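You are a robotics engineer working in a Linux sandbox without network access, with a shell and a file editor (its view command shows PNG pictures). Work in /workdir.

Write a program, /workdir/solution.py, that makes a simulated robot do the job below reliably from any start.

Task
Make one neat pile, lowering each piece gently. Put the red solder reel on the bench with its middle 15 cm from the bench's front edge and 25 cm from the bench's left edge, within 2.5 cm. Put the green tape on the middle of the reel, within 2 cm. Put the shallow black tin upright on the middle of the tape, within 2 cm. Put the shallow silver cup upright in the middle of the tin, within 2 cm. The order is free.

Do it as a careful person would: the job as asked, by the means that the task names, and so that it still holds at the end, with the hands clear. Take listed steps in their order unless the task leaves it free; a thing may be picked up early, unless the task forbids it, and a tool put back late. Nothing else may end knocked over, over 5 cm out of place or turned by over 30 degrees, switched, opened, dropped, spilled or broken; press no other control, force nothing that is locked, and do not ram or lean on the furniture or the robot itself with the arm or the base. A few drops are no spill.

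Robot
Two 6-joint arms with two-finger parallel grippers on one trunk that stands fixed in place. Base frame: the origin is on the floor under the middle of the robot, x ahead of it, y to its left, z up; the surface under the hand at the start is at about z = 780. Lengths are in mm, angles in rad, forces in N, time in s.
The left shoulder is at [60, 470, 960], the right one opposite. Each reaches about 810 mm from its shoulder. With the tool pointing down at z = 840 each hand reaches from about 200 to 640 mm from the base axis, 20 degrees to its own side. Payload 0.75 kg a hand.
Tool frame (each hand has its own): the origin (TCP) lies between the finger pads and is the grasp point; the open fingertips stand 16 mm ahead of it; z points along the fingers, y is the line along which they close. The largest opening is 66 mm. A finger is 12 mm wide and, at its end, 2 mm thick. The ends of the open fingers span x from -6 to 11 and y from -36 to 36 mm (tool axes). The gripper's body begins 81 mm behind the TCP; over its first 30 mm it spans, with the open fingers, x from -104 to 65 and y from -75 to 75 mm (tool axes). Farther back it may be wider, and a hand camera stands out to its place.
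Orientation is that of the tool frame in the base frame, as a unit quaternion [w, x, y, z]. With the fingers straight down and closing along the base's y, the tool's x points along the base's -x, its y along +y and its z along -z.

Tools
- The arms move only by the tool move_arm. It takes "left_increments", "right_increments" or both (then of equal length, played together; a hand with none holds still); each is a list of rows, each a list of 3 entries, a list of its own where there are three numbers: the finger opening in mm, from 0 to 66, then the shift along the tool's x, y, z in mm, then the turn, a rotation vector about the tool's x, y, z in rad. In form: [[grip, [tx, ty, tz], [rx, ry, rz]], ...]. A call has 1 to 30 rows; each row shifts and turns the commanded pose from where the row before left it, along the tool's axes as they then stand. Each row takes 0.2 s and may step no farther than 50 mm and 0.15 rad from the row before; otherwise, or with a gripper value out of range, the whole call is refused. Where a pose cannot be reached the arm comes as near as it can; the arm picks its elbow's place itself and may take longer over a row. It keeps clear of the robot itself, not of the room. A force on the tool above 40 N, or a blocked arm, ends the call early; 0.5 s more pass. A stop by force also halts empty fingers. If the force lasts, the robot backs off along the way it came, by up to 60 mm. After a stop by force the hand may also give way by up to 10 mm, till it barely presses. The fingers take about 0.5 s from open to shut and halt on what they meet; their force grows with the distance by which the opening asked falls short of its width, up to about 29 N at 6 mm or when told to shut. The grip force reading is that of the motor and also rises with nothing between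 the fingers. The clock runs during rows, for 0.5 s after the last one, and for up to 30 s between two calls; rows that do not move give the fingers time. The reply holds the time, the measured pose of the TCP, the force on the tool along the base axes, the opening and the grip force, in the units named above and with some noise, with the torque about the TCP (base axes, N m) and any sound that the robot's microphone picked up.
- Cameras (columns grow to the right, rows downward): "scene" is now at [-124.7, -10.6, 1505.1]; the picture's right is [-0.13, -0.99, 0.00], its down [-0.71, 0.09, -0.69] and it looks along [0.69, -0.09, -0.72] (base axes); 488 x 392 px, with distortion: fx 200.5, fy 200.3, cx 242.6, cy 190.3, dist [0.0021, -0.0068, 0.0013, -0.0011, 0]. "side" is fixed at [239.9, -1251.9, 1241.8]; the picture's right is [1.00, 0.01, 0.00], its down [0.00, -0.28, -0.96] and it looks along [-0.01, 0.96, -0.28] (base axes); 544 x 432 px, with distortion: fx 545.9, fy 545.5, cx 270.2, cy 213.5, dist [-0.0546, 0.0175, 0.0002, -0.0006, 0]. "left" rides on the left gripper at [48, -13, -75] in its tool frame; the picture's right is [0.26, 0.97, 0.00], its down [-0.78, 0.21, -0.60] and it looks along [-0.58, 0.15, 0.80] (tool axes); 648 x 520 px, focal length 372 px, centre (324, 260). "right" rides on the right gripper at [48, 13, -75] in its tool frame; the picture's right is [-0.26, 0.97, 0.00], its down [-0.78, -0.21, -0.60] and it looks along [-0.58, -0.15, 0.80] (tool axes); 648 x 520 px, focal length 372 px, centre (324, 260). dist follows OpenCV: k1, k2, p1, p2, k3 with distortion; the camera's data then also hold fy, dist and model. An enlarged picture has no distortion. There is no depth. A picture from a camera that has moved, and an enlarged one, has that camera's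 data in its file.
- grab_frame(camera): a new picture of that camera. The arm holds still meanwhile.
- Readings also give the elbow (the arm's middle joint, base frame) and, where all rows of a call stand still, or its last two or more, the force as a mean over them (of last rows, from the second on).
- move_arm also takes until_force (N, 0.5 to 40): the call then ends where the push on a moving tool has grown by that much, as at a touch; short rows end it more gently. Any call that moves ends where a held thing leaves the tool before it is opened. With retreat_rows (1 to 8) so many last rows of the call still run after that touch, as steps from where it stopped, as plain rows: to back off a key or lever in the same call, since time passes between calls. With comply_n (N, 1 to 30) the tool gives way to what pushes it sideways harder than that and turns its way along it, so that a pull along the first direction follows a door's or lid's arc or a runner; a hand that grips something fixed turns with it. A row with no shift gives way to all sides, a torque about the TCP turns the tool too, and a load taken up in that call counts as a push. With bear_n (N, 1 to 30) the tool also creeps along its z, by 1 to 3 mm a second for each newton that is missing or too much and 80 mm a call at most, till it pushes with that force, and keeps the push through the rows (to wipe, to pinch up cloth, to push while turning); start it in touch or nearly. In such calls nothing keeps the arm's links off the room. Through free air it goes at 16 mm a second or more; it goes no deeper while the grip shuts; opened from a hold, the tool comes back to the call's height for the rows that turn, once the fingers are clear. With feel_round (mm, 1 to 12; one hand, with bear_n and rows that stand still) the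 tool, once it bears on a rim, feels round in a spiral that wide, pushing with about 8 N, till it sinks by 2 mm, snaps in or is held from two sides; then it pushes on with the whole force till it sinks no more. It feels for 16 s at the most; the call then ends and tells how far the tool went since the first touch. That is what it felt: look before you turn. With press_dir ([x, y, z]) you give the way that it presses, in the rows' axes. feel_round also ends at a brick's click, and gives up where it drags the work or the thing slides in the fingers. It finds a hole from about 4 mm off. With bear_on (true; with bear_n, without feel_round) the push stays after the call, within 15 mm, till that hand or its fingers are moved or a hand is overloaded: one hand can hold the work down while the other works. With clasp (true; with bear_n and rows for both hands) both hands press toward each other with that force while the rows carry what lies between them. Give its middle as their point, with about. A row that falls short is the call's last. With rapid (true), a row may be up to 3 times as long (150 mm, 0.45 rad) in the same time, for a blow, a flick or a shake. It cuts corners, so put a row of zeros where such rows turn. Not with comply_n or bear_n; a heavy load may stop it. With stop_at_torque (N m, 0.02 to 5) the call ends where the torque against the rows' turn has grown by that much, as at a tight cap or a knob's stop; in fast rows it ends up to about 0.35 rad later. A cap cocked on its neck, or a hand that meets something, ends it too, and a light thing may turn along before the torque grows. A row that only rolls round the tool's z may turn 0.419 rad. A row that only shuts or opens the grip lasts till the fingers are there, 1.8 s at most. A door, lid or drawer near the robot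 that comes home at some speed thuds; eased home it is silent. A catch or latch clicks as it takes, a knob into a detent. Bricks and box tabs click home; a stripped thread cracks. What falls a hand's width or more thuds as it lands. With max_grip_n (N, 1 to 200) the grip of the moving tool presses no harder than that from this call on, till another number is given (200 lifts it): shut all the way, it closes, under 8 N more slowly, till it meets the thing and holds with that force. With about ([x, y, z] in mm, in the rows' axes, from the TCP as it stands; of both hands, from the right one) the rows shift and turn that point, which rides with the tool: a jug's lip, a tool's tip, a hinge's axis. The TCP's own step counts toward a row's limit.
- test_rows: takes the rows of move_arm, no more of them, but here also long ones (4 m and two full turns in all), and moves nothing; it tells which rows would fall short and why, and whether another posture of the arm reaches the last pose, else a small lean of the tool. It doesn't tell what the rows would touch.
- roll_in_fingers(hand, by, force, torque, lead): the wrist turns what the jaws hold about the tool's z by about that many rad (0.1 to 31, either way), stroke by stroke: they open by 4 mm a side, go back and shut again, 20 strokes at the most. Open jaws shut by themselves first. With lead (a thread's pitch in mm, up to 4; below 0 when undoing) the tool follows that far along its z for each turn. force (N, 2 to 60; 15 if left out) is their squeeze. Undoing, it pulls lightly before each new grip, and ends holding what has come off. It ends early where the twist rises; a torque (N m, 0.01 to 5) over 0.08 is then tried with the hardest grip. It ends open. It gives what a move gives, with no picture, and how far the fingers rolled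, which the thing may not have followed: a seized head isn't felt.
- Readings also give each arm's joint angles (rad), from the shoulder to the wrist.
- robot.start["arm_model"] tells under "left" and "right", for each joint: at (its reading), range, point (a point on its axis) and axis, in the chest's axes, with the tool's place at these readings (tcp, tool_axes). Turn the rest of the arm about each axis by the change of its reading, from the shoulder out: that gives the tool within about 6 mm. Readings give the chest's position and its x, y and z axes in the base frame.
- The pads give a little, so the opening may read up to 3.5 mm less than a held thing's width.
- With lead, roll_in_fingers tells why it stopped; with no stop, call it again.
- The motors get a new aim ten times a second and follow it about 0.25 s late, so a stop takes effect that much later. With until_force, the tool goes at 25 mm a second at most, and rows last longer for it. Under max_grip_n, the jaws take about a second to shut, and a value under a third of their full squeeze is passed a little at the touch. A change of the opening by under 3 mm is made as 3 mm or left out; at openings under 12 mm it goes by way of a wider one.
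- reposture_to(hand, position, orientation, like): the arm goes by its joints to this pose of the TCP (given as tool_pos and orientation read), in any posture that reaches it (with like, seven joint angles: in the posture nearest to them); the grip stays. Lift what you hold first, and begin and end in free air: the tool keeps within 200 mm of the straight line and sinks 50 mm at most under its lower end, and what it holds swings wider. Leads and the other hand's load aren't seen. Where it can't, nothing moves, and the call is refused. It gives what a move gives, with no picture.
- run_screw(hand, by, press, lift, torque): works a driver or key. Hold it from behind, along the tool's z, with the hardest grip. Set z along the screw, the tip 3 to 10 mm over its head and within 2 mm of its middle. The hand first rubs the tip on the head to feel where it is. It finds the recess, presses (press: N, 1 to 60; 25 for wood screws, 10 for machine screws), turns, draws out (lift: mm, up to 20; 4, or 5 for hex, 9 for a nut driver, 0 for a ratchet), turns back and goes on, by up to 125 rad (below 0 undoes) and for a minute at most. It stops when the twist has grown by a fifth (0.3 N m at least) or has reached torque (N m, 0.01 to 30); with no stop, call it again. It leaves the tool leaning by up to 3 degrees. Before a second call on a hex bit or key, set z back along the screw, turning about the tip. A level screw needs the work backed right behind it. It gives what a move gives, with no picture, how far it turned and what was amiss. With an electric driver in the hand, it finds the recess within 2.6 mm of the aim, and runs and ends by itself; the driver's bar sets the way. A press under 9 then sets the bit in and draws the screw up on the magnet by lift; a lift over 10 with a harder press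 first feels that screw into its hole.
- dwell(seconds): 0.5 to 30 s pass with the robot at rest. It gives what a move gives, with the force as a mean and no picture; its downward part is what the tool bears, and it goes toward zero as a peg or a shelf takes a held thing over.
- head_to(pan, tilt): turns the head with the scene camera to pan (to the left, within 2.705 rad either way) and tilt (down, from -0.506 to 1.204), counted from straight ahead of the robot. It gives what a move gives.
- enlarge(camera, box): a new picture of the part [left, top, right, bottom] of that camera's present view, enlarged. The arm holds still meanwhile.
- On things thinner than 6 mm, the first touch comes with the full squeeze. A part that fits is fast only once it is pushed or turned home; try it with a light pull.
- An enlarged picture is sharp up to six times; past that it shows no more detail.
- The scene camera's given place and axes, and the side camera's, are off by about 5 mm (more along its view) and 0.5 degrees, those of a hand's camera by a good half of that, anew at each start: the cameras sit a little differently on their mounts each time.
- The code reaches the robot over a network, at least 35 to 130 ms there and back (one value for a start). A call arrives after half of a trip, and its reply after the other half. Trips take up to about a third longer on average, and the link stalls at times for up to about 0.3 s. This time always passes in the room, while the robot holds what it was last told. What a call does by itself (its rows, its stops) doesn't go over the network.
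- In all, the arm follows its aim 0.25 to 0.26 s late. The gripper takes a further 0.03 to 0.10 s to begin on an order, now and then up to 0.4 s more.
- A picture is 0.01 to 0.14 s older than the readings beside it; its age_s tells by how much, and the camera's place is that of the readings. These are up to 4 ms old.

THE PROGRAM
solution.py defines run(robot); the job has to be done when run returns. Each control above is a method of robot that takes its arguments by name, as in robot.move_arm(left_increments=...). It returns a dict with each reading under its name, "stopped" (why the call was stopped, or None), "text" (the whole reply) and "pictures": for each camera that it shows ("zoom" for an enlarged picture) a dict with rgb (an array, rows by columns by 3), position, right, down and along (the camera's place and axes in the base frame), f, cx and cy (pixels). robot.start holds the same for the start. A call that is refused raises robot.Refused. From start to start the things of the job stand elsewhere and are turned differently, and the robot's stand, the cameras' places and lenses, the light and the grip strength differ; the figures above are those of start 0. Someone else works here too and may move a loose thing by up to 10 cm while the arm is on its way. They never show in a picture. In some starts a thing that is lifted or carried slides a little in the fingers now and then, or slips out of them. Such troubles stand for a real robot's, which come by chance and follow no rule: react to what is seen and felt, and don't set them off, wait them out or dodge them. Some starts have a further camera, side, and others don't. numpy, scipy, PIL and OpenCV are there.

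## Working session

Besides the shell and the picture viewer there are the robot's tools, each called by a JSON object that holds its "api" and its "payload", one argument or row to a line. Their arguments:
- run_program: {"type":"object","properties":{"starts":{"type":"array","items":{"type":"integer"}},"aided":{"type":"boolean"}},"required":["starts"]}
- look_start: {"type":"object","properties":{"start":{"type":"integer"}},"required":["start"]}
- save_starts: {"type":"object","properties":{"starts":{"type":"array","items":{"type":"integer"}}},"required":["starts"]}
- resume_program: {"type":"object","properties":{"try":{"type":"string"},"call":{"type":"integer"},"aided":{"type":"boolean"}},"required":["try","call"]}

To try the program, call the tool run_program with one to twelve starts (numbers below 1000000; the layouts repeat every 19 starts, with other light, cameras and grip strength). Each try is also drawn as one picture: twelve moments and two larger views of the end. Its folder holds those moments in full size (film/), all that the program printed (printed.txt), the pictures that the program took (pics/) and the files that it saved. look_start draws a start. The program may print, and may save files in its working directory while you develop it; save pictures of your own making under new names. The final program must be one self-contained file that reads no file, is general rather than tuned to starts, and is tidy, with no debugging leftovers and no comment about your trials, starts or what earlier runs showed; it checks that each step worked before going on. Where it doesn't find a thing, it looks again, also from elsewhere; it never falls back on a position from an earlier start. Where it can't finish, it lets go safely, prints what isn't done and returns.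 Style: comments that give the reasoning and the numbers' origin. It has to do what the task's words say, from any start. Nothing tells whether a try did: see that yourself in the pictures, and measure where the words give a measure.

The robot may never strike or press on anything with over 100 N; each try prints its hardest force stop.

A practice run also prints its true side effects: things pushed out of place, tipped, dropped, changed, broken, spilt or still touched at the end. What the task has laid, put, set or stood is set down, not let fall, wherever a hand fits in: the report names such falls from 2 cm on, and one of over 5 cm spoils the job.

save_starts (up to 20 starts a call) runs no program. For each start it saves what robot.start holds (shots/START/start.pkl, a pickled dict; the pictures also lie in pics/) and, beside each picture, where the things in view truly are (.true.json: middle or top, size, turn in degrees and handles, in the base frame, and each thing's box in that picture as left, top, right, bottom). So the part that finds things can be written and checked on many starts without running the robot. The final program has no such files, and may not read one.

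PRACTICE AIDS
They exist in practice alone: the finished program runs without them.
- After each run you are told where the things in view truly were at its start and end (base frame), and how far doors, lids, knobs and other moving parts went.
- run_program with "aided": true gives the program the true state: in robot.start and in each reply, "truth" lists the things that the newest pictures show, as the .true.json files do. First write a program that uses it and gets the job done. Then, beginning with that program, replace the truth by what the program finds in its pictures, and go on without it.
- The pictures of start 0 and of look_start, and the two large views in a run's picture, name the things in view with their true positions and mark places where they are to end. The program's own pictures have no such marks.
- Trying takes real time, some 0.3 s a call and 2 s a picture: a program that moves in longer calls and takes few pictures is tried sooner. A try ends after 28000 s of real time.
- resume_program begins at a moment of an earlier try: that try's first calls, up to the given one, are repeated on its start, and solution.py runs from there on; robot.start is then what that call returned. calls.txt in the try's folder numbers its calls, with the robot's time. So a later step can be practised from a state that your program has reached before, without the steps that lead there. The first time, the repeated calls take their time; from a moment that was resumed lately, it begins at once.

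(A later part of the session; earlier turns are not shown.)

View /workdir/pics/m1.png

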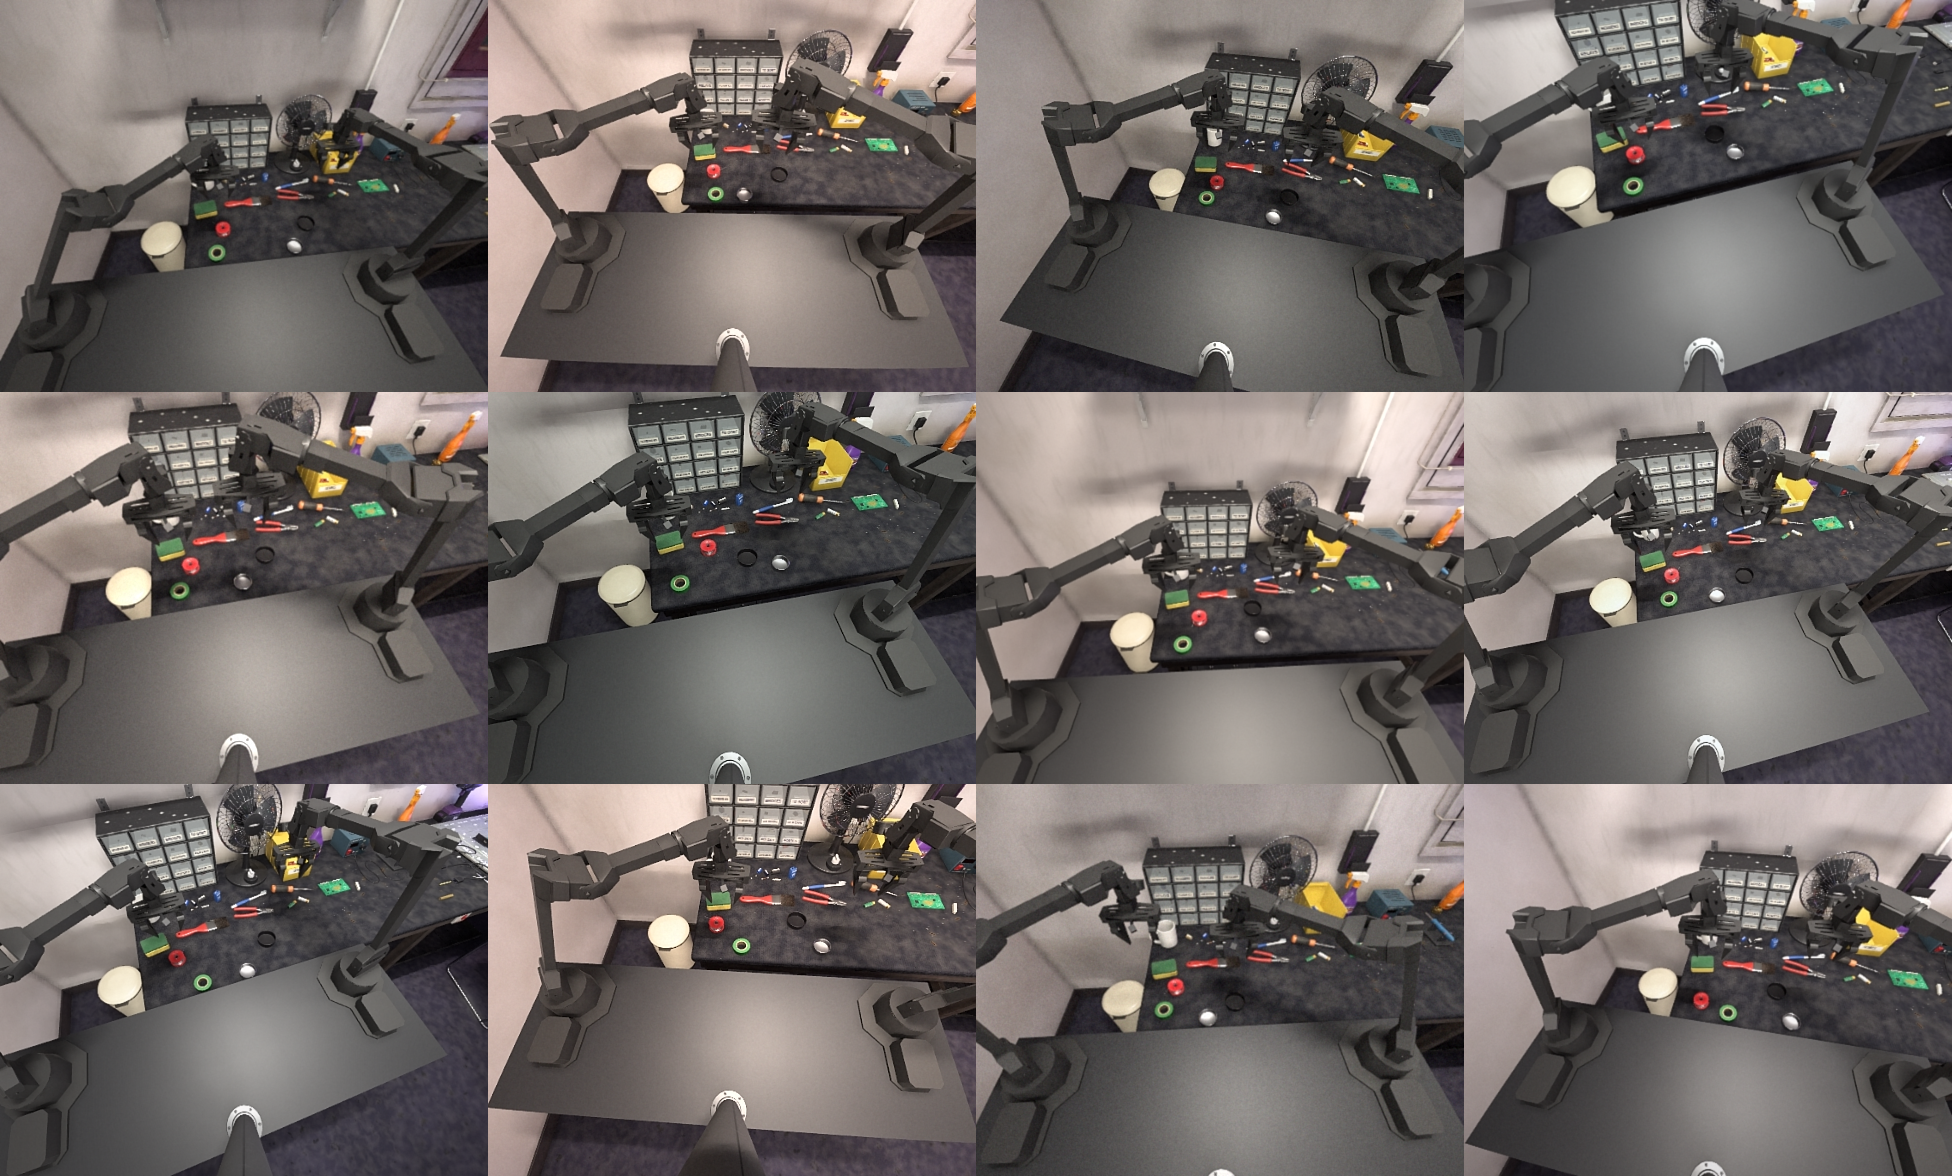

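View /workdir/pics/m3.png

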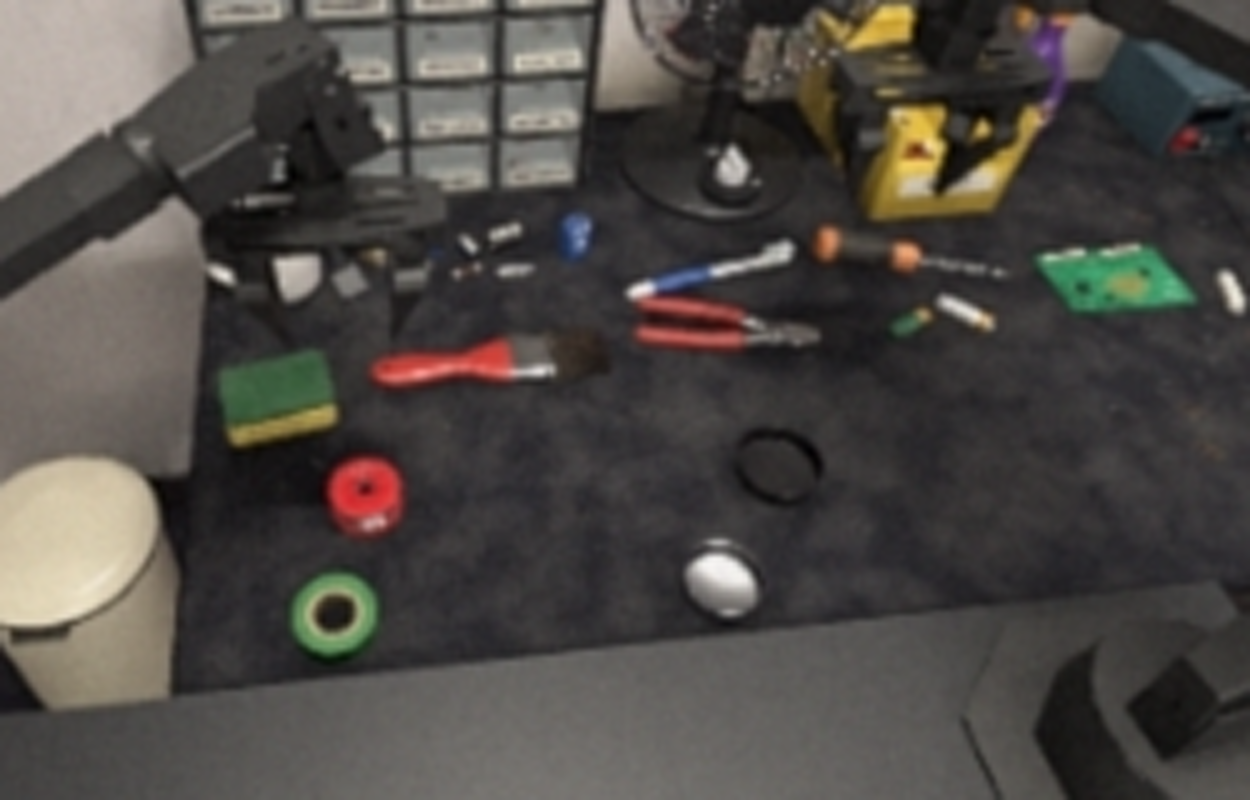

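```bash
cd /workdir; cat > lib0.py <<'E'
import numpy as np, pickle, time, cv2
from scipy.spatial.transform import Rotation as Rot
def qR(q): return Rot.from_quat([q[1],q[2],q[3],q[0]]).as_matrix()
def down(yaw=0,tilt=0,roll=0):
    return Rot.from_euler('z',yaw).as_matrix()@np.diag([-1.,1,-1])@Rot.from_euler('y',tilt).as_matrix()@Rot.from_euler('x',roll).as_matrix()
class Arm:
    def __init__(s,robot,side,log):
        s.r=robot;s.side=side;s.log=log
        st=robot.start
        s.p=np.array(st[side+'_tool_pos'],float);s.R=qR(st[side+'_orientation']);s.g=66
        s.last=st
    def rows(s,p,R,g=None,step=35,rot=0.12):
        g=s.g if g is None else g
        rv=Rot.from_matrix(s.R.T@R).as_rotvec()
        n=int(max(1,np.ceil(np.linalg.norm(p-s.p)/step),np.ceil(np.linalg.norm(rv)/rot)))
        rows=[];Rc=s.R.copy()
        for i in range(n):
            rows.append([g,list(Rc.T@(p-s.p)/n),list(rv/n)]);Rc=Rc@Rot.from_rotvec(rv/n).as_matrix()
        return rows
    def go(s,p,R=None,g=None,step=35,tag='',still=0,**kw):
        p=np.array(p,float);R=s.R if R is None else R
        rows=s.rows(p,R,g,step)
        if g is not None:s.g=g
        rows+=[[s.g,[0,0,0],[0,0,0]]]*still
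        for i in range(0,len(rows),30):
            t=time.time()
            r=s.r.move_arm(**{s.side+'_increments':rows[i:i+30]},**kw)
        s.p=p;s.R=R;s.last=r
        m=np.array(r[s.side+'_tool_pos']);Rm=qR(r[s.side+'_orientation'])
        print(tag,s.side,'cmd',p.round(1),'err',(m-p).round(1),'rot',np.degrees(Rot.from_matrix(Rm@R.T).as_rotvec()).round(1),'F',r[s.side+'_contact_force'],'w',r[s.side+'_width'],r[s.side+'_gripper_force'],'q',r[s.side+'_joint angles'],r['stopped'],list(r['pictures']),'t',r['t'],round(time.time()-t,1))
        s.log.append((tag,r))
        return r
E
cat lib0.py > solution.py; cat >> solution.py <<'E'
def proj(c,P):
    d=np.array(P)-c['position']; z=d@c['along']
    return np.array([c['cx']+c['f']*(d@c['right'])/z,c['cy']+c['f']*(d@c['down'])/z])
def run(robot):
    log=[]
    print([a for a in dir(robot) if not a.startswith('_')])
    st=robot.start
    T={t['name']:t for t in st['truth']}
    print(type(st['truth']),list(T))
    c=st['pictures']['scene']
    for n in ['reel of solder wire','insulating tape','black parts tin','tip cleaner cup']:
        u=proj(c,T[n]['centre'])
        r=robot.enlarge(camera='scene',box=[int(u[0]-40),int(u[1]-32),int(u[0]+40),int(u[1]+32)])
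        log.append((n,r)); print(r['text']); print({k:(v if k!='rgb' else v.shape) for k,v in r['pictures']['zoom'].items()})
    r=robot.enlarge(camera='scene',box=[170,170,350,290]);log.append(('wide',r))
    print({k:(v if k!='rgb' else v.shape) for k,v in r['pictures']['zoom'].items()})
    L=Arm(robot,'left',log);R=Arm(robot,'right',log)
    r=L.go([347,16,900],down(-0.8),tag='reel hi');print(r['text'])
    L.go([347,16,850],down(-0.8),tag='reel lo')
    L.go([244,44,850],down(-0.8),tag='tape lo')
    L.go([244,44,850],down(-0.8),g=30,tag='tape lo30')
    L.go([244,44,850],down(-0.8),g=0,tag='tape lo0')
    L.go([244,44,950],down(-1.57),g=66,tag='edge')
    L.go([280,200,1000],down(-1.57),tag='edge')
    R.go([340,-335,900],down(0.4),tag='tin hi')
    R.go([340,-335,840],down(0.4),tag='tin lo')
    R.go([238,-255,900],down(0.8),tag='cup hi')
    R.go([238,-255,840],down(0.8),tag='cup lo')
    R.go([238,-255,950],down(1.57),tag='edge')
    R.go([300,-155,950],down(2.6),tag='edge')
    r=robot.grab_frame(camera='right');print(r['text'])
    r=robot.enlarge(camera='side',box=[230,220,380,340]);log.append(('side',r))
    pickle.dump(log,open('log.pkl','wb'))
E
```

```text
(no output)
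```

{"api": "run_program", "payload": {
  "starts": [0],
  "aided": true
}}

```text
start 0: the program ran to its end; ended at 20 s after 20 calls; force stops 0; side effects: none; picture: runs/002_start0/film.png
truly, at the start (base frame, mm): reel of solder wire middle [356.0, 24.0, 794.0], turned 8.0 degrees; bench front strip top [315.0, -600.0, 780.0], turned -90.0 degrees; insulating tape middle [244.0, 44.0, 789.0], turned -100.0 degrees; black parts tin middle [340.0, -335.0, 791.0], turned -73.0 degrees; tip cleaner cup middle [238.0, -255.0, 791.0], turned 58.0 degrees; sponge middle [460.0, 90.0, 796.0]; pliers middle [497.0, -339.0, 788.0], turned -106.0 degrees; green penlight cell middle [490.0, -520.0, 787.0], turned -66.0 degrees; flux brush middle [585.0, -350.0, 788.0], turned -77.0 degrees; dusting brush middle [487.0, -110.0, 788.0], turned -89.0 degrees; desk fan vanes middle [728.0, -400.0, 1045.0], turned to 0.0 degrees (shut 0.0, open 180.0); white penlight cell middle [498.0, -582.0, 787.0], turned -138.0 degrees; cross screwdriver middle [575.0, -565.0, 795.0], turned -107.0 degrees; desk fan speed dial middle [700.0, -400.0, 827.0], turned to 0.0 degrees (shut 0.0, open 120.0); mug middle [625.0, 105.0, 827.0], turned 110.0 degrees; block battery middle [635.0, -215.0, 804.0], turned -55.0 degrees
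truly, at the end (base frame, mm): reel of solder wire middle [356.0, 24.0, 794.0], turned 8.0 degrees; bench front strip top [315.0, -600.0, 780.0], turned -90.0 degrees; insulating tape middle [244.0, 44.0, 789.0], turned -100.0 degrees; black parts tin middle [367.0, -289.0, 791.0], turned -72.0 degrees; tip cleaner cup middle [238.0, -255.0, 791.0], turned 58.0 degrees; dusting brush middle [487.0, -110.0, 788.0], turned -89.0 degrees; sponge middle [460.0, 90.0, 796.0]; pliers middle [497.0, -339.0, 788.0], turned -106.0 degrees; ceramic fuse middle [612.0, -150.0, 783.0], turned -90.0 degrees; glass fuse middle [616.0, -100.0, 783.0], turned -70.0 degrees; block battery middle [635.0, -215.0, 804.0], turned -55.0 degrees; flux brush middle [585.0, -350.0, 788.0], turned -77.0 degrees; blown glass fuse middle [620.0, -50.0, 783.0], turned -50.0 degrees; dark blue capacitor middle [642.0, -106.0, 788.0], turned 25.0 degrees; big black capacitor middle [652.0, -144.0, 791.0], turned -70.0 degrees; small blue capacitor middle [657.0, -75.0, 786.0], turned -30.0 degrees
truly, parts that move: desk fan vanes turns from 0 (shut) to 180 (open) degrees: 0 at the start, 0 to 0 on the way, 0 at the end; desk fan speed dial turns from 0 (shut) to 120 (open) degrees: 0 at the start, 0 to 0 on the way, 0 at the end
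torque: [-0.08, -0.08, -0.06]
right_width: 66.1
right_gripper_force: 0.1
right_joint angles: [0.155, 0.086, 0.0, 1.59, -0.002, 1.478, 0.155]
right_elbow: [144.0, -457.0, 1254.1]
left joints allow a turn about the tool's z of: [3.142, -2.793]
chest position: [-0.0, 0.1, 960.0]
chest axes: [[1.0, 0.0, 0.0], [0.0, 1.0, 0.0], [0.0, 0.0, 1.0]]
head pan, tilt: [-0.129, 0.803]
reel lo left cmd [347.  16. 850.] err [ 3.7 -2.  11. ] rot [-0.8 -0.5  0.3] F [3.4, -4.8, 5.3] w 66.1 0.0 q [1.004, 0.75, 0.0, 1.086, 0.0, 1.292, 0.209] None [] t 3.2 0.6
tape lo left cmd [244.  44. 850.] err [ 2.3  0.9 -9.6] rot [1.1 0.4 0.2] F [8.3, -17.6, -3.3] w 66.1 0.1 q [1.159, 0.543, 0.0, 1.538, 0.0, 1.08, 0.361] None [] t 4.6 0.9
tape lo30 left cmd [244.  44. 850.] err [ 1.5  1.6 -9.7] rot [1.  0.3 0.3] F [6.6, -15.0, -4.5] w 30.1 0.1 q [1.161, 0.539, 0.0, 1.541, -0.003, 1.079, 0.367] None [] t 5.6 0.6
tape lo0 left cmd [244.  44. 850.] err [ 1.5  1.8 -9.6] rot [1.2 0.1 0.1] F [6.7, -16.1, -3.9] w 0.0 22.3 q [1.161, 0.539, 0.0, 1.541, -0.007, 1.079, 0.367] None [] t 6.5 0.8
edge left cmd [244.  44. 950.] err [ -0.6   3.3 -12.5] rot [1.5 0.4 0.4] F [0.3, 3.2, -8.8] w 65.7 0.0 q [1.162, 0.414, 0.0, 1.405, -0.005, 1.349, -0.398] None [] t 8.5 1.1
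edge left cmd [ 280.  200. 1000.] err [ 0.6 -4.  -3.5] rot [ 0.  -0.2  0.1] F [9.0, -11.7, 2.1] w 65.7 0.0 q [0.894, -0.003, 0.0, 1.789, -0.002, 1.356, -0.677] None [] t 10.0 1.0
tin hi right cmd [ 340. -335.  900.] err [ 2.3 -3.5  0.7] rot [-0.3  0.2 -0.5] F [9.8, 4.2, 0.2] w 66.1 0.0 q [0.438, -0.003, 0.0, 2.136, -0.003, 1.016, 0.047] None [] t 11.6 0.9
tin lo right cmd [ 340. -335.  840.] err [ 3.8 -1.2  8.2] rot [ 0.3 -0.9 -0.2] F [3.9, 0.3, 6.1] w 66.1 0.0 q [0.443, 0.106, 0.0, 2.213, -0.005, 0.808, 0.047] None [] t 12.6 0.9
cup hi right cmd [ 238. -255.  900.] err [ 0.5 -5.2 -7.7] rot [-1.2  0.4 -0.3] F [-0.2, -1.9, -9.8] w 66.1 0.1 q [0.873, -0.086, 0.0, 2.265, -0.012, 0.981, 0.084] None [] t 14.2 1.2
cup lo right cmd [ 238. -255.  840.] err [ 3.  -0.4  6.5] rot [ 0.3 -0.9 -0. ] F [2.8, 1.8, 6.7] w 66.1 0.0 q [0.876, 0.023, 0.0, 2.335, -0.012, 0.773, 0.086] None [] t 15.2 0.7
edge right cmd [ 238. -255.  950.] err [-0.3 -3.3 -8.5] rot [-1.5  0.3 -0.6] F [0.7, 0.1, -10.3] w 66.1 0.0 q [0.881, -0.169, 0.0, 2.168, -0.012, 1.166, -0.674] None [] t 17.1 1.4
edge right cmd [ 300. -155.  950.] err [-1.  -5.4 -0.5] rot [-0.3 -0.7 -0.4] F [-7.5, -12.0, -3.0] w 66.1 0.1 q [0.92, 0.161, 0.0, 1.742, -0.014, 1.236, -1.669] None [] t 19.5 1.8
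taken
```

```bash
cd /workdir; ls -R runs/002_start0 | head -60; cat runs/002_start0/calls.txt | cut -c1-200; cat runs/002_start0/printed.txt | head -70; ls
```

```text
runs/002_start0:
calls.txt
film
film.png
log.pkl
pics
printed.txt
solution.py

runs/002_start0/film:
00_0s.png
01_0s.png
02_6s.png
03_6s.png
04_6s.png
05_12s.png
06_12s.png
07_17s.png
08_17s.png
09_17s.png
10_20s.png
11_20s.png

runs/002_start0/pics:
000_left.json
000_left.png
000_right.json
000_right.png
000_scene.json
000_scene.png
000_side.json
000_side.png
001_zoom.json
001_zoom.png
002_zoom.json
002_zoom.png
003_zoom.json
003_zoom.png
004_zoom.json
004_zoom.png
005_zoom.json
005_zoom.png
022_right.json
022_right.png
023_zoom.json
023_zoom.png
1 0.1 s enlarge
2 0.1 s enlarge
3 0.2 s enlarge
4 0.2 s enlarge
5 0.3 s enlarge
6 2.3 s move_arm
7 3.2 s move_arm
8 4.6 s move_arm
9 5.6 s move_arm
10 6.5 s move_arm
11 8.5 s move_arm
12 10.0 s move_arm
13 11.6 s move_arm
14 12.6 s move_arm
15 14.2 s move_arm
16 15.2 s move_arm
17 17.1 s move_arm
18 19.5 s move_arm
19 19.6 s grab_frame
20 19.6 s enlarge
['Refused', 'start']
<class 'list'> ['reel of solder wire', 'bench front strip', 'insulating tape', 'black parts tin', 'tip cleaner cup', 'sponge', 'pliers', 'green penlight cell', 'flux brush', 'dusting brush', 'desk fan vanes', 'white penlight cell', 'cross screwdriver', 'desk fan speed dial', 'mug', 'block battery']
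6.10 times; it has an f, cx and cy of its own
{'position': array([-124.7,  -10.6, 1505.1]), 'right': array([-0.1283, -0.9917,  0.    ]), 'down': array([-0.7136,  0.0923, -0.6944]), 'along': array([ 0.6887, -0.0891, -0.7196]), 'f': 1223.0, 'cx': 387.6, 'cy': -28.1, 'age_s': 0.039, 'rgb': (392, 488, 3)}
6.11 times; it has an f, cx and cy of its own
{'position': array([-124.7,  -10.6, 1505.1]), 'right': array([-0.1283, -0.9917,  0.    ]), 'down': array([-0.7137,  0.0923, -0.6944]), 'along': array([ 0.6887, -0.0891, -0.7196]), 'f': 1224.3, 'cx': 411.9, 'cy': -186.7, 'age_s': 0.043, 'rgb': (392, 488, 3)}
6.09 times; it has an f, cx and cy of its own
{'position': array([-124.7,  -10.6, 1505.1]), 'right': array([-0.1283, -0.9917,  0.    ]), 'down': array([-0.7137,  0.0923, -0.6944]), 'along': array([ 0.6887, -0.0891, -0.7196]), 'f': 1220.2, 'cx': -124.1, 'cy': 9.2, 'age_s': 0.026, 'rgb': (392, 488, 3)}
6.09 times; it has an f, cx and cy of its own
{'position': array([-124.7,  -10.6, 1505.1]), 'right': array([-0.1283, -0.9917,  0.    ]), 'down': array([-0.7137,  0.0923, -0.6944]), 'along': array([ 0.6887, -0.0891, -0.7196]), 'f': 1221.6, 'cx': -57.4, 'cy': -137.7, 'age_s': 0.02, 'rgb': (392, 488, 3)}
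{'position': array([-124.7,  -10.6, 1505.1]), 'right': array([-0.1283, -0.9917,  0.    ]), 'down': array([-0.7137,  0.0923, -0.6944]), 'along': array([ 0.6887, -0.0891, -0.7196]), 'f': 543.2, 'cx': 196.4, 'cy': 88.3, 'age_s': 0.046, 'rgb': (392, 488, 3)}
reel hi left cmd [347.  16. 900.] err [ 2.4  0.6 -0.9] rot [ 0.1 -0.   0.7] F [9.5, -13.6, 3.2] w 66.1 0.0 q [1.004, 0.717, 0.0, 1.014, -0.002, 1.412, 0.215] None [] t 2.3 1.3
t: 2.3
left_tool_pos: [349.4, 16.6, 899.1]
left_orientation: [0.0, 0.384, 0.924, 0.001]
left_contact_force: [9.5, -13.6, 3.2]
left_torque: [0.32, 0.11, 0.02]
left_width: 66.1
left_gripper_force: 0.0
left_joint angles: [1.004, 0.717, 0.0, 1.014, -0.002, 1.412, 0.215]
left_elbow: [190.1, 266.1, 1146.8]
right_tool_pos: [436.7, -411.1, 1022.9]
right_orientation: [-0.005, 0.0, 1.0, -0.002]
right_contact_force: [-1.3, -0.4, -0.4]
right_torque: [-0.08, -0.08, -0.06]
right_width: 66.1
right_gripper_force: 0.1
right_joint angles: [0.155, 0.086, 0.0, 1.59, -0.002, 1.478, 0.155]
right_elbow: [144.0, -457.0, 1254.1]
left joints allow a turn about the tool's z of: [3.142, -2.793]
chest position: [-0.0, 0.1, 960.0]
chest axes: [[1.0, 0.0, 0.0], [0.0, 1.0, 0.0], [0.0, 0.0, 1.0]]
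head pan, tilt: [-0.129, 0.803]
reel lo left cmd [347.  16. 850.] err [ 3.7 -2.  11. ] rot [-0.8 -0.5  0.3] F [3.4, -4.8, 5.3] w 66.1 0.0 q [1.004, 0.75, 0.0, 1.086, 0.0, 1.292, 0.209] None [] t 3.2 0.6
tape lo left cmd [244.  44. 850.] err [ 2.3  0.9 -9.6] rot [1.1 0.4 0.2] F [8.3, -17.6, -3.3] w 66.1 0.1 q [1.159, 0.543, 0.0, 1.538, 0.0, 1.08, 0.361] None [] t 4.6 0.9
tape lo30 left cmd [244.  44. 850.] err [ 1.5  1.6 -9.7] rot [1.  0.3 0.3] F [6.6, -15.0, -4.5] w 30.1 0.1 q [1.161, 0.539, 0.0, 1.541, -0.003, 1.079, 0.367] None [] t 5.6 0.6
tape lo0 left cmd [244.  44. 850.] err [ 1.5  1.8 -9.6] rot [1.2 0.1 0.1] F [6.7, -16.1, -3.9] w 0.0 22.3 q [1.161, 0.539, 0.0, 1.541, -0.007, 1.079, 0.367] None [] t 6.5 0.8
edge left cmd [244.  44. 950.] err [ -0.6   3.3 -12.5] rot [1.5 0.4 0.4] F [0.3, 3.2, -8.8] w 65.7 0.0 q [1.162, 0.414, 0.0, 1.405, -0.005, 1.349, -0.398] None [] t 8.5 1.1
edge left cmd [ 280.  200. 1000.] err [ 0.6 -4.  -3.5] rot [ 0.  -0.2  0.1] F [9.0, -11.7, 2.1] w 65.7 0.0 q [0.894, -0.003, 0.0, 1.789, -0.002, 1.356, -0.677] None [] t 10.0 1.0
tin hi right cmd [ 340. -335.  900.] err [ 2.3 -3.5  0.7] rot [-0.3  0.2 -0.5] F [9.8, 4.2, 0.2] w 66.1 0.0 q [0.438, -0.003, 0.0, 2.136, -0.003, 1.016, 0.047] None [] t 11.6 0.9
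tin lo right cmd [ 340. -335.  840.] err [ 3.8 -1.2  8.2] rot [ 0.3 -0.9 -0.2] F [3.9, 0.3, 6.1] w 66.1 0.0 q [0.443, 0.106, 0.0, 2.213, -0.005, 0.808, 0.047] None [] t 12.6 0.9
cup hi right cmd [ 238. -255.  900.] err [ 0.5 -5.2 -7.7] rot [-1.2  0.4 -0.3] F [-0.2, -1.9, -9.8] w 66.1 0.1 q [0.873, -0.086, 0.0, 2.265, -0.012, 0.981, 0.084] None [] t 14.2 1.2
cup lo right cmd [ 238. -255.  840.] err [ 3.  -0.4  6.5] rot [ 0.3 -0.9 -0. ] F [2.8, 1.8, 6.7] w 66.1 0.0 q [0.876, 0.023, 0.0, 2.335, -0.012, 0.773, 0.086] None [] t 15.2 0.7
edge right cmd [ 238. -255.  950.] err [-0.3 -3.3 -8.5] rot [-1.5  0.3 -0.6] F [0.7, 0.1, -10.3] w 66.1 0.0 q [0.881, -0.169, 0.0, 2.168, -0.012, 1.166, -0.674] None [] t 17.1 1.4
edge right cmd [ 300. -155.  950.] err [-1.  -5.4 -0.5] rot [-0.3 -0.7 -0.4] F [-7.5, -12.0, -3.0] w 66.1 0.1 q [0.92, 0.161, 0.0, 1.742, -0.014, 1.236, -1.669] None [] t 19.5 1.8
taken
lib0.py
pics
runs
shots
solution.py
start0
tab.py
```

View /workdir/runs/002_start0/film.png

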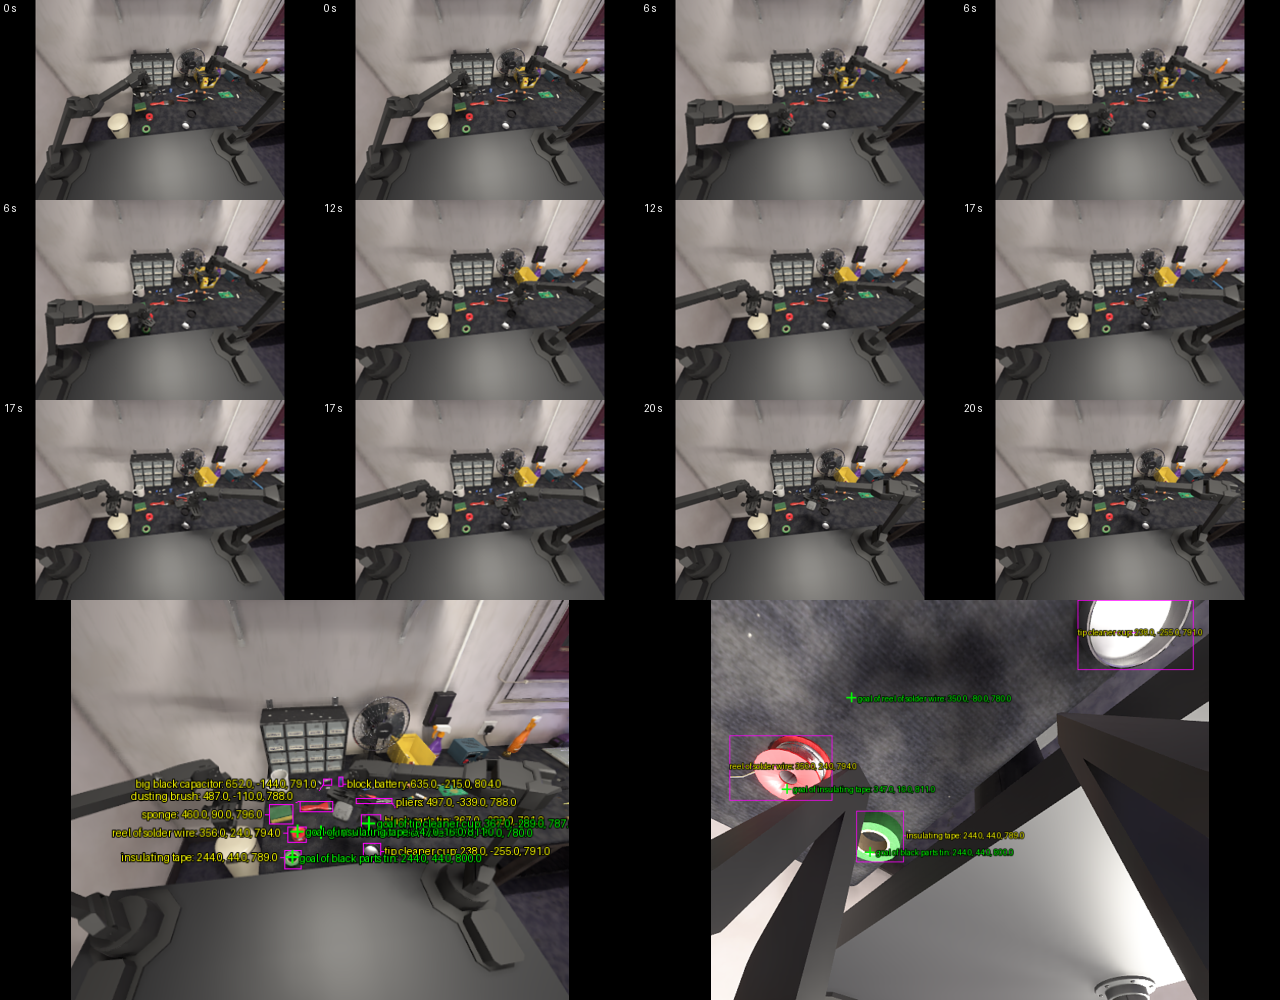

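```bash
cd /workdir; python3 - <<'E'
s=open('lib0.py').read()
s=s.replace("        s.log.append((tag,r))\n","        if tag: s.log.append((tag,s.r.grab_frame(camera=s.side)))\n")
open('lib0.py','w').write(s)
E
cat > mont.py <<'E'
import sys,cv2,numpy as np
def mont(ims,cols,out,size=None):
    ims=[cv2.imread(i) if isinstance(i,str) else i for i in ims]
    size=size or (ims[0].shape[1],ims[0].shape[0])
    ims=[cv2.resize(i,size,interpolation=cv2.INTER_AREA if i.shape[1]>size[0] else cv2.INTER_CUBIC) for i in ims]
    while len(ims)%cols: ims.append(ims[0]*0)
    cv2.imwrite(out,np.vstack([np.hstack(ims[i:i+cols]) for i in range(0,len(ims),cols)]))
if __name__=='__main__':
    mont(sys.argv[3:],int(sys.argv[2]),sys.argv[1])
E
python3 mont.py pics/a.png 3 runs/002_start0/pics/00[1-5]_zoom.png runs/002_start0/pics/023_zoom.png
cat lib0.py > solution.py; cat >> solution.py <<'E'
def run(robot):
    log=[]
    st=robot.start
    L=Arm(robot,'left',log);R=Arm(robot,'right',log)
    r=L.go([347,16,900],down(-0.8),tag='reel hi')
    L.go([347,16,830],down(-0.8),tag='reel lo')
    L.go([347,16,860],down(-0.8))
    L.go([244,44,860],down(-0.8),tag='tape lo')
    L.go([244,44,850],down(-0.8),g=30,tag='tape lo30')
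    L.go([244,44,850],down(-0.8),g=0,tag='tape lo0')
    L.go([244,44,950],down(-1.57),g=66,tag='edge')
    L.go([280,200,1000],down(-1.57),tag='edge')
    R.go([367,-289,900],down(0.4),tag='tin hi')
    R.go([367,-289,830],down(0.4),tag='tin lo')
    R.go([238,-255,900],down(0.8),tag='cup hi')
    R.go([238,-255,830],down(0.8),tag='cup lo')
    r=robot.enlarge(camera='side',box=[230,220,340,310]);log.append(('side',r))
    R.go([238,-255,950],down(1.57),tag='edge')
    r=robot.enlarge(camera='side',box=[200,120,360,250]);log.append(('side',r))
    R.go([300,-155,950],down(0,-0.6),tag='edge')
    r=robot.enlarge(camera='side',box=[200,120,400,280]);log.append(('side',r))
    pickle.dump(log,open('log.pkl','wb'))
E
```

```text
(no output)
```

{"api": "run_program", "payload": {
  "starts": [0],
  "aided": true
}}

```text
start 0: the program ran to its end; ended at 23 s after 30 calls; force stops 0; side effects: none; picture: runs/003_start0/film.png
truly, at the start (base frame, mm): reel of solder wire middle [356.0, 24.0, 794.0], turned 8.0 degrees; bench front strip top [315.0, -600.0, 780.0], turned -90.0 degrees; insulating tape middle [244.0, 44.0, 789.0], turned -100.0 degrees; black parts tin middle [340.0, -335.0, 791.0], turned -73.0 degrees; tip cleaner cup middle [238.0, -255.0, 791.0], turned 58.0 degrees; sponge middle [460.0, 90.0, 796.0]; pliers middle [497.0, -339.0, 788.0], turned -106.0 degrees; green penlight cell middle [490.0, -520.0, 787.0], turned -66.0 degrees; flux brush middle [585.0, -350.0, 788.0], turned -77.0 degrees; dusting brush middle [487.0, -110.0, 788.0], turned -89.0 degrees; desk fan vanes middle [728.0, -400.0, 1045.0], turned to 0.0 degrees (shut 0.0, open 180.0); white penlight cell middle [498.0, -582.0, 787.0], turned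 -138.0 degrees; cross screwdriver middle [575.0, -565.0, 795.0], turned -107.0 degrees; desk fan speed dial middle [700.0, -400.0, 827.0], turned to 0.0 degrees (shut 0.0, open 120.0); mug middle [625.0, 105.0, 827.0], turned 110.0 degrees; block battery middle [635.0, -215.0, 804.0], turned -55.0 degrees
truly, at the end (base frame, mm): reel of solder wire middle [356.0, 24.0, 794.0], turned 8.0 degrees; bench front strip top [315.0, -600.0, 780.0], turned -90.0 degrees; insulating tape middle [244.0, 44.0, 789.0], turned -100.0 degrees; black parts tin middle [428.0, -305.0, 791.0], turned -75.0 degrees; tip cleaner cup middle [238.0, -255.0, 791.0], turned 58.0 degrees; dusting brush middle [487.0, -110.0, 788.0], turned -89.0 degrees; sponge middle [460.0, 90.0, 796.0]; pliers middle [497.0, -339.0, 788.0], turned -106.0 degrees; ceramic fuse middle [612.0, -150.0, 783.0], turned -90.0 degrees; glass fuse middle [616.0, -100.0, 783.0], turned -70.0 degrees; block battery middle [635.0, -215.0, 804.0], turned -55.0 degrees; flux brush middle [585.0, -350.0, 788.0], turned -77.0 degrees; blown glass fuse middle [620.0, -50.0, 783.0], turned -50.0 degrees; dark blue capacitor middle [642.0, -106.0, 788.0], turned 25.0 degrees; big black capacitor middle [652.0, -144.0, 791.0], turned -70.0 degrees; small blue capacitor middle [657.0, -75.0, 786.0], turned -30.0 degrees
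truly, parts that move: desk fan vanes turns from 0 (shut) to 180 (open) degrees: 0 at the start, 0 to 0 on the way, 0 at the end; desk fan speed dial turns from 0 (shut) to 120 (open) degrees: 0 at the start, 0 to 0 on the way, 0 at the end
reel hi left cmd [347.  16. 900.] err [ 2.1  0.3 -0.9] rot [ 0.1 -0.   0.6] F [9.4, -13.4, 3.2] w 66.1 0.0 q [1.004, 0.717, 0.0, 1.014, -0.002, 1.412, 0.213] None [] t 2.0 1.2
reel lo left cmd [347.  16. 830.] err [ 3.5 -2.1 10.7] rot [-0.9 -0.6  0.2] F [3.4, -4.6, 4.6] w 66.1 0.0 q [1.004, 0.771, 0.0, 1.115, -0.002, 1.237, 0.208] None [] t 3.0 0.6
 left cmd [347.  16. 860.] err [ -0.9   4.5 -16.6] rot [1.5 0.9 0.2] F [-2.0, 3.5, -7.9] w 66.1 0.1 q [1.004, 0.773, 0.0, 1.101, 0.0, 1.295, 0.208] None [] t 3.8 0.5
tape lo left cmd [244.  44. 860.] err [ 2.6 -0.1 -9.4] rot [0.9 0.3 0.1] F [8.4, -16.5, -3.1] w 66.1 0.2 q [1.159, 0.527, 0.0, 1.525, -0.002, 1.105, 0.361] None [] t 5.2 0.8
tape lo30 left cmd [244.  44. 850.] err [ 2.5 -1.1 -1.6] rot [ 0.1 -0.3  0.3] F [6.5, -11.7, 0.7] w 30.1 0.0 q [1.161, 0.525, 0.0, 1.538, -0.005, 1.08, 0.367] None [] t 6.5 0.8
tape lo0 left cmd [244.  44. 850.] err [ 1.7 -1.2 -1.6] rot [0.  0.  0.2] F [4.4, -10.3, -1.0] w 0.0 22.6 q [1.161, 0.525, 0.0, 1.539, 0.0, 1.08, 0.365] None [] t 7.6 0.6
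edge left cmd [244.  44. 950.] err [ -0.2   2.1 -13.3] rot [1.7 0.6 0.4] F [-0.2, 1.4, -8.4] w 65.7 0.1 q [1.164, 0.422, 0.0, 1.395, -0.003, 1.358, -0.4] None [] t 9.6 1.2
edge left cmd [ 280.  200. 1000.] err [-0.4 -5.2 -1.7] rot [ 0.  0. -0.] F [8.3, -11.7, 2.1] w 65.7 0.0 q [0.897, -0.005, 0.0, 1.784, 0.0, 1.361, -0.675] None [] t 11.2 1.1
tin hi right cmd [ 367. -289.  900.] err [ 1.9 -1.4  5.3] rot [ 0.2 -0.8 -0.3] F [2.1, -0.1, 6.5] w 66.1 0.1 q [0.529, 0.112, 0.0, 1.967, -0.005, 1.049, 0.136] None [] t 13.2 1.6
tin lo right cmd [ 367. -289.  830.] err [ 4.1 -0.1  7.4] rot [ 0.1 -0.7 -0.1] F [2.2, 2.0, 5.2] w 66.1 0.0 q [0.529, 0.253, 0.0, 2.042, -0.005, 0.836, 0.131] None [] t 14.2 1.2
cup hi right cmd [ 238. -255.  900.] err [ 2.2 -1.3 -3.4] rot [-0.5 -0.3 -0.3] F [9.2, 9.6, -2.9] w 66.1 0.1 q [0.878, -0.093, 0.0, 2.257, -0.012, 0.981, 0.089] None [] t 16.0 1.5
cup lo right cmd [ 238. -255.  830.] err [3.6 0.5 4.7] rot [ 0.3 -1.  -0. ] F [1.1, 3.3, 5.2] w 66.1 0.0 q [0.878, 0.058, 0.0, 2.346, -0.014, 0.724, 0.087] None [] t 17.1 0.8
edge right cmd [ 238. -255.  950.] err [-1.6 -4.4 -8.3] rot [-1.5  0.3 -0.4] F [0.3, -1.0, -9.5] w 66.1 0.0 q [0.883, -0.175, 0.0, 2.173, -0.012, 1.166, -0.675] None [] t 19.2 1.5
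edge right cmd [ 300. -155.  950.] err [ 0.4 -3.9 -1.1] rot [-0.5 -0.3 -0. ] F [-2.6, -13.1, -2.4] w 66.1 0.0 q [1.187, 0.047, 0.0, 2.023, -0.705, 0.956, 1.567] None [] t 22.9 2.6
```

View /workdir/pics/a.png

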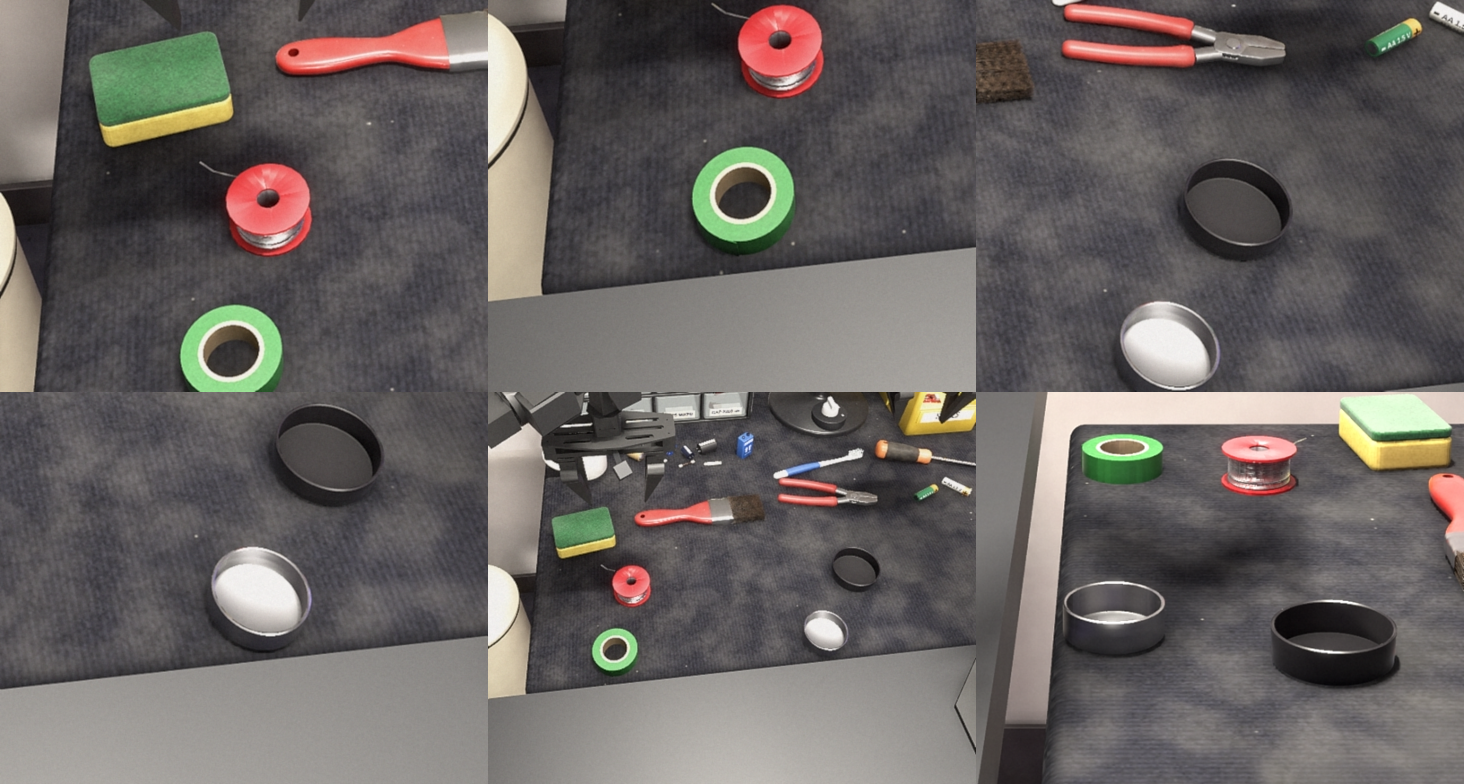

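```bash
cd /workdir; ls runs/003_start0/pics/*.png; python3 mont.py pics/a.png 3 $(ls runs/003_start0/pics/*_left.png | tail -n +2); python3 mont.py pics/b.png 3 $(ls runs/003_start0/pics/*_right.png | tail -n +2) runs/003_start0/pics/*zoom.png
```

```text
runs/003_start0/pics/000_left.png
runs/003_start0/pics/000_right.png
runs/003_start0/pics/000_scene.png
runs/003_start0/pics/000_side.png
runs/003_start0/pics/002_left.png
runs/003_start0/pics/004_left.png
runs/003_start0/pics/008_left.png
runs/003_start0/pics/010_left.png
runs/003_start0/pics/012_left.png
runs/003_start0/pics/014_left.png
runs/003_start0/pics/017_left.png
runs/003_start0/pics/019_right.png
runs/003_start0/pics/021_right.png
runs/003_start0/pics/023_right.png
runs/003_start0/pics/026_right.png
runs/003_start0/pics/027_zoom.png
runs/003_start0/pics/029_right.png
runs/003_start0/pics/030_zoom.png
runs/003_start0/pics/033_right.png
runs/003_start0/pics/034_zoom.png
```

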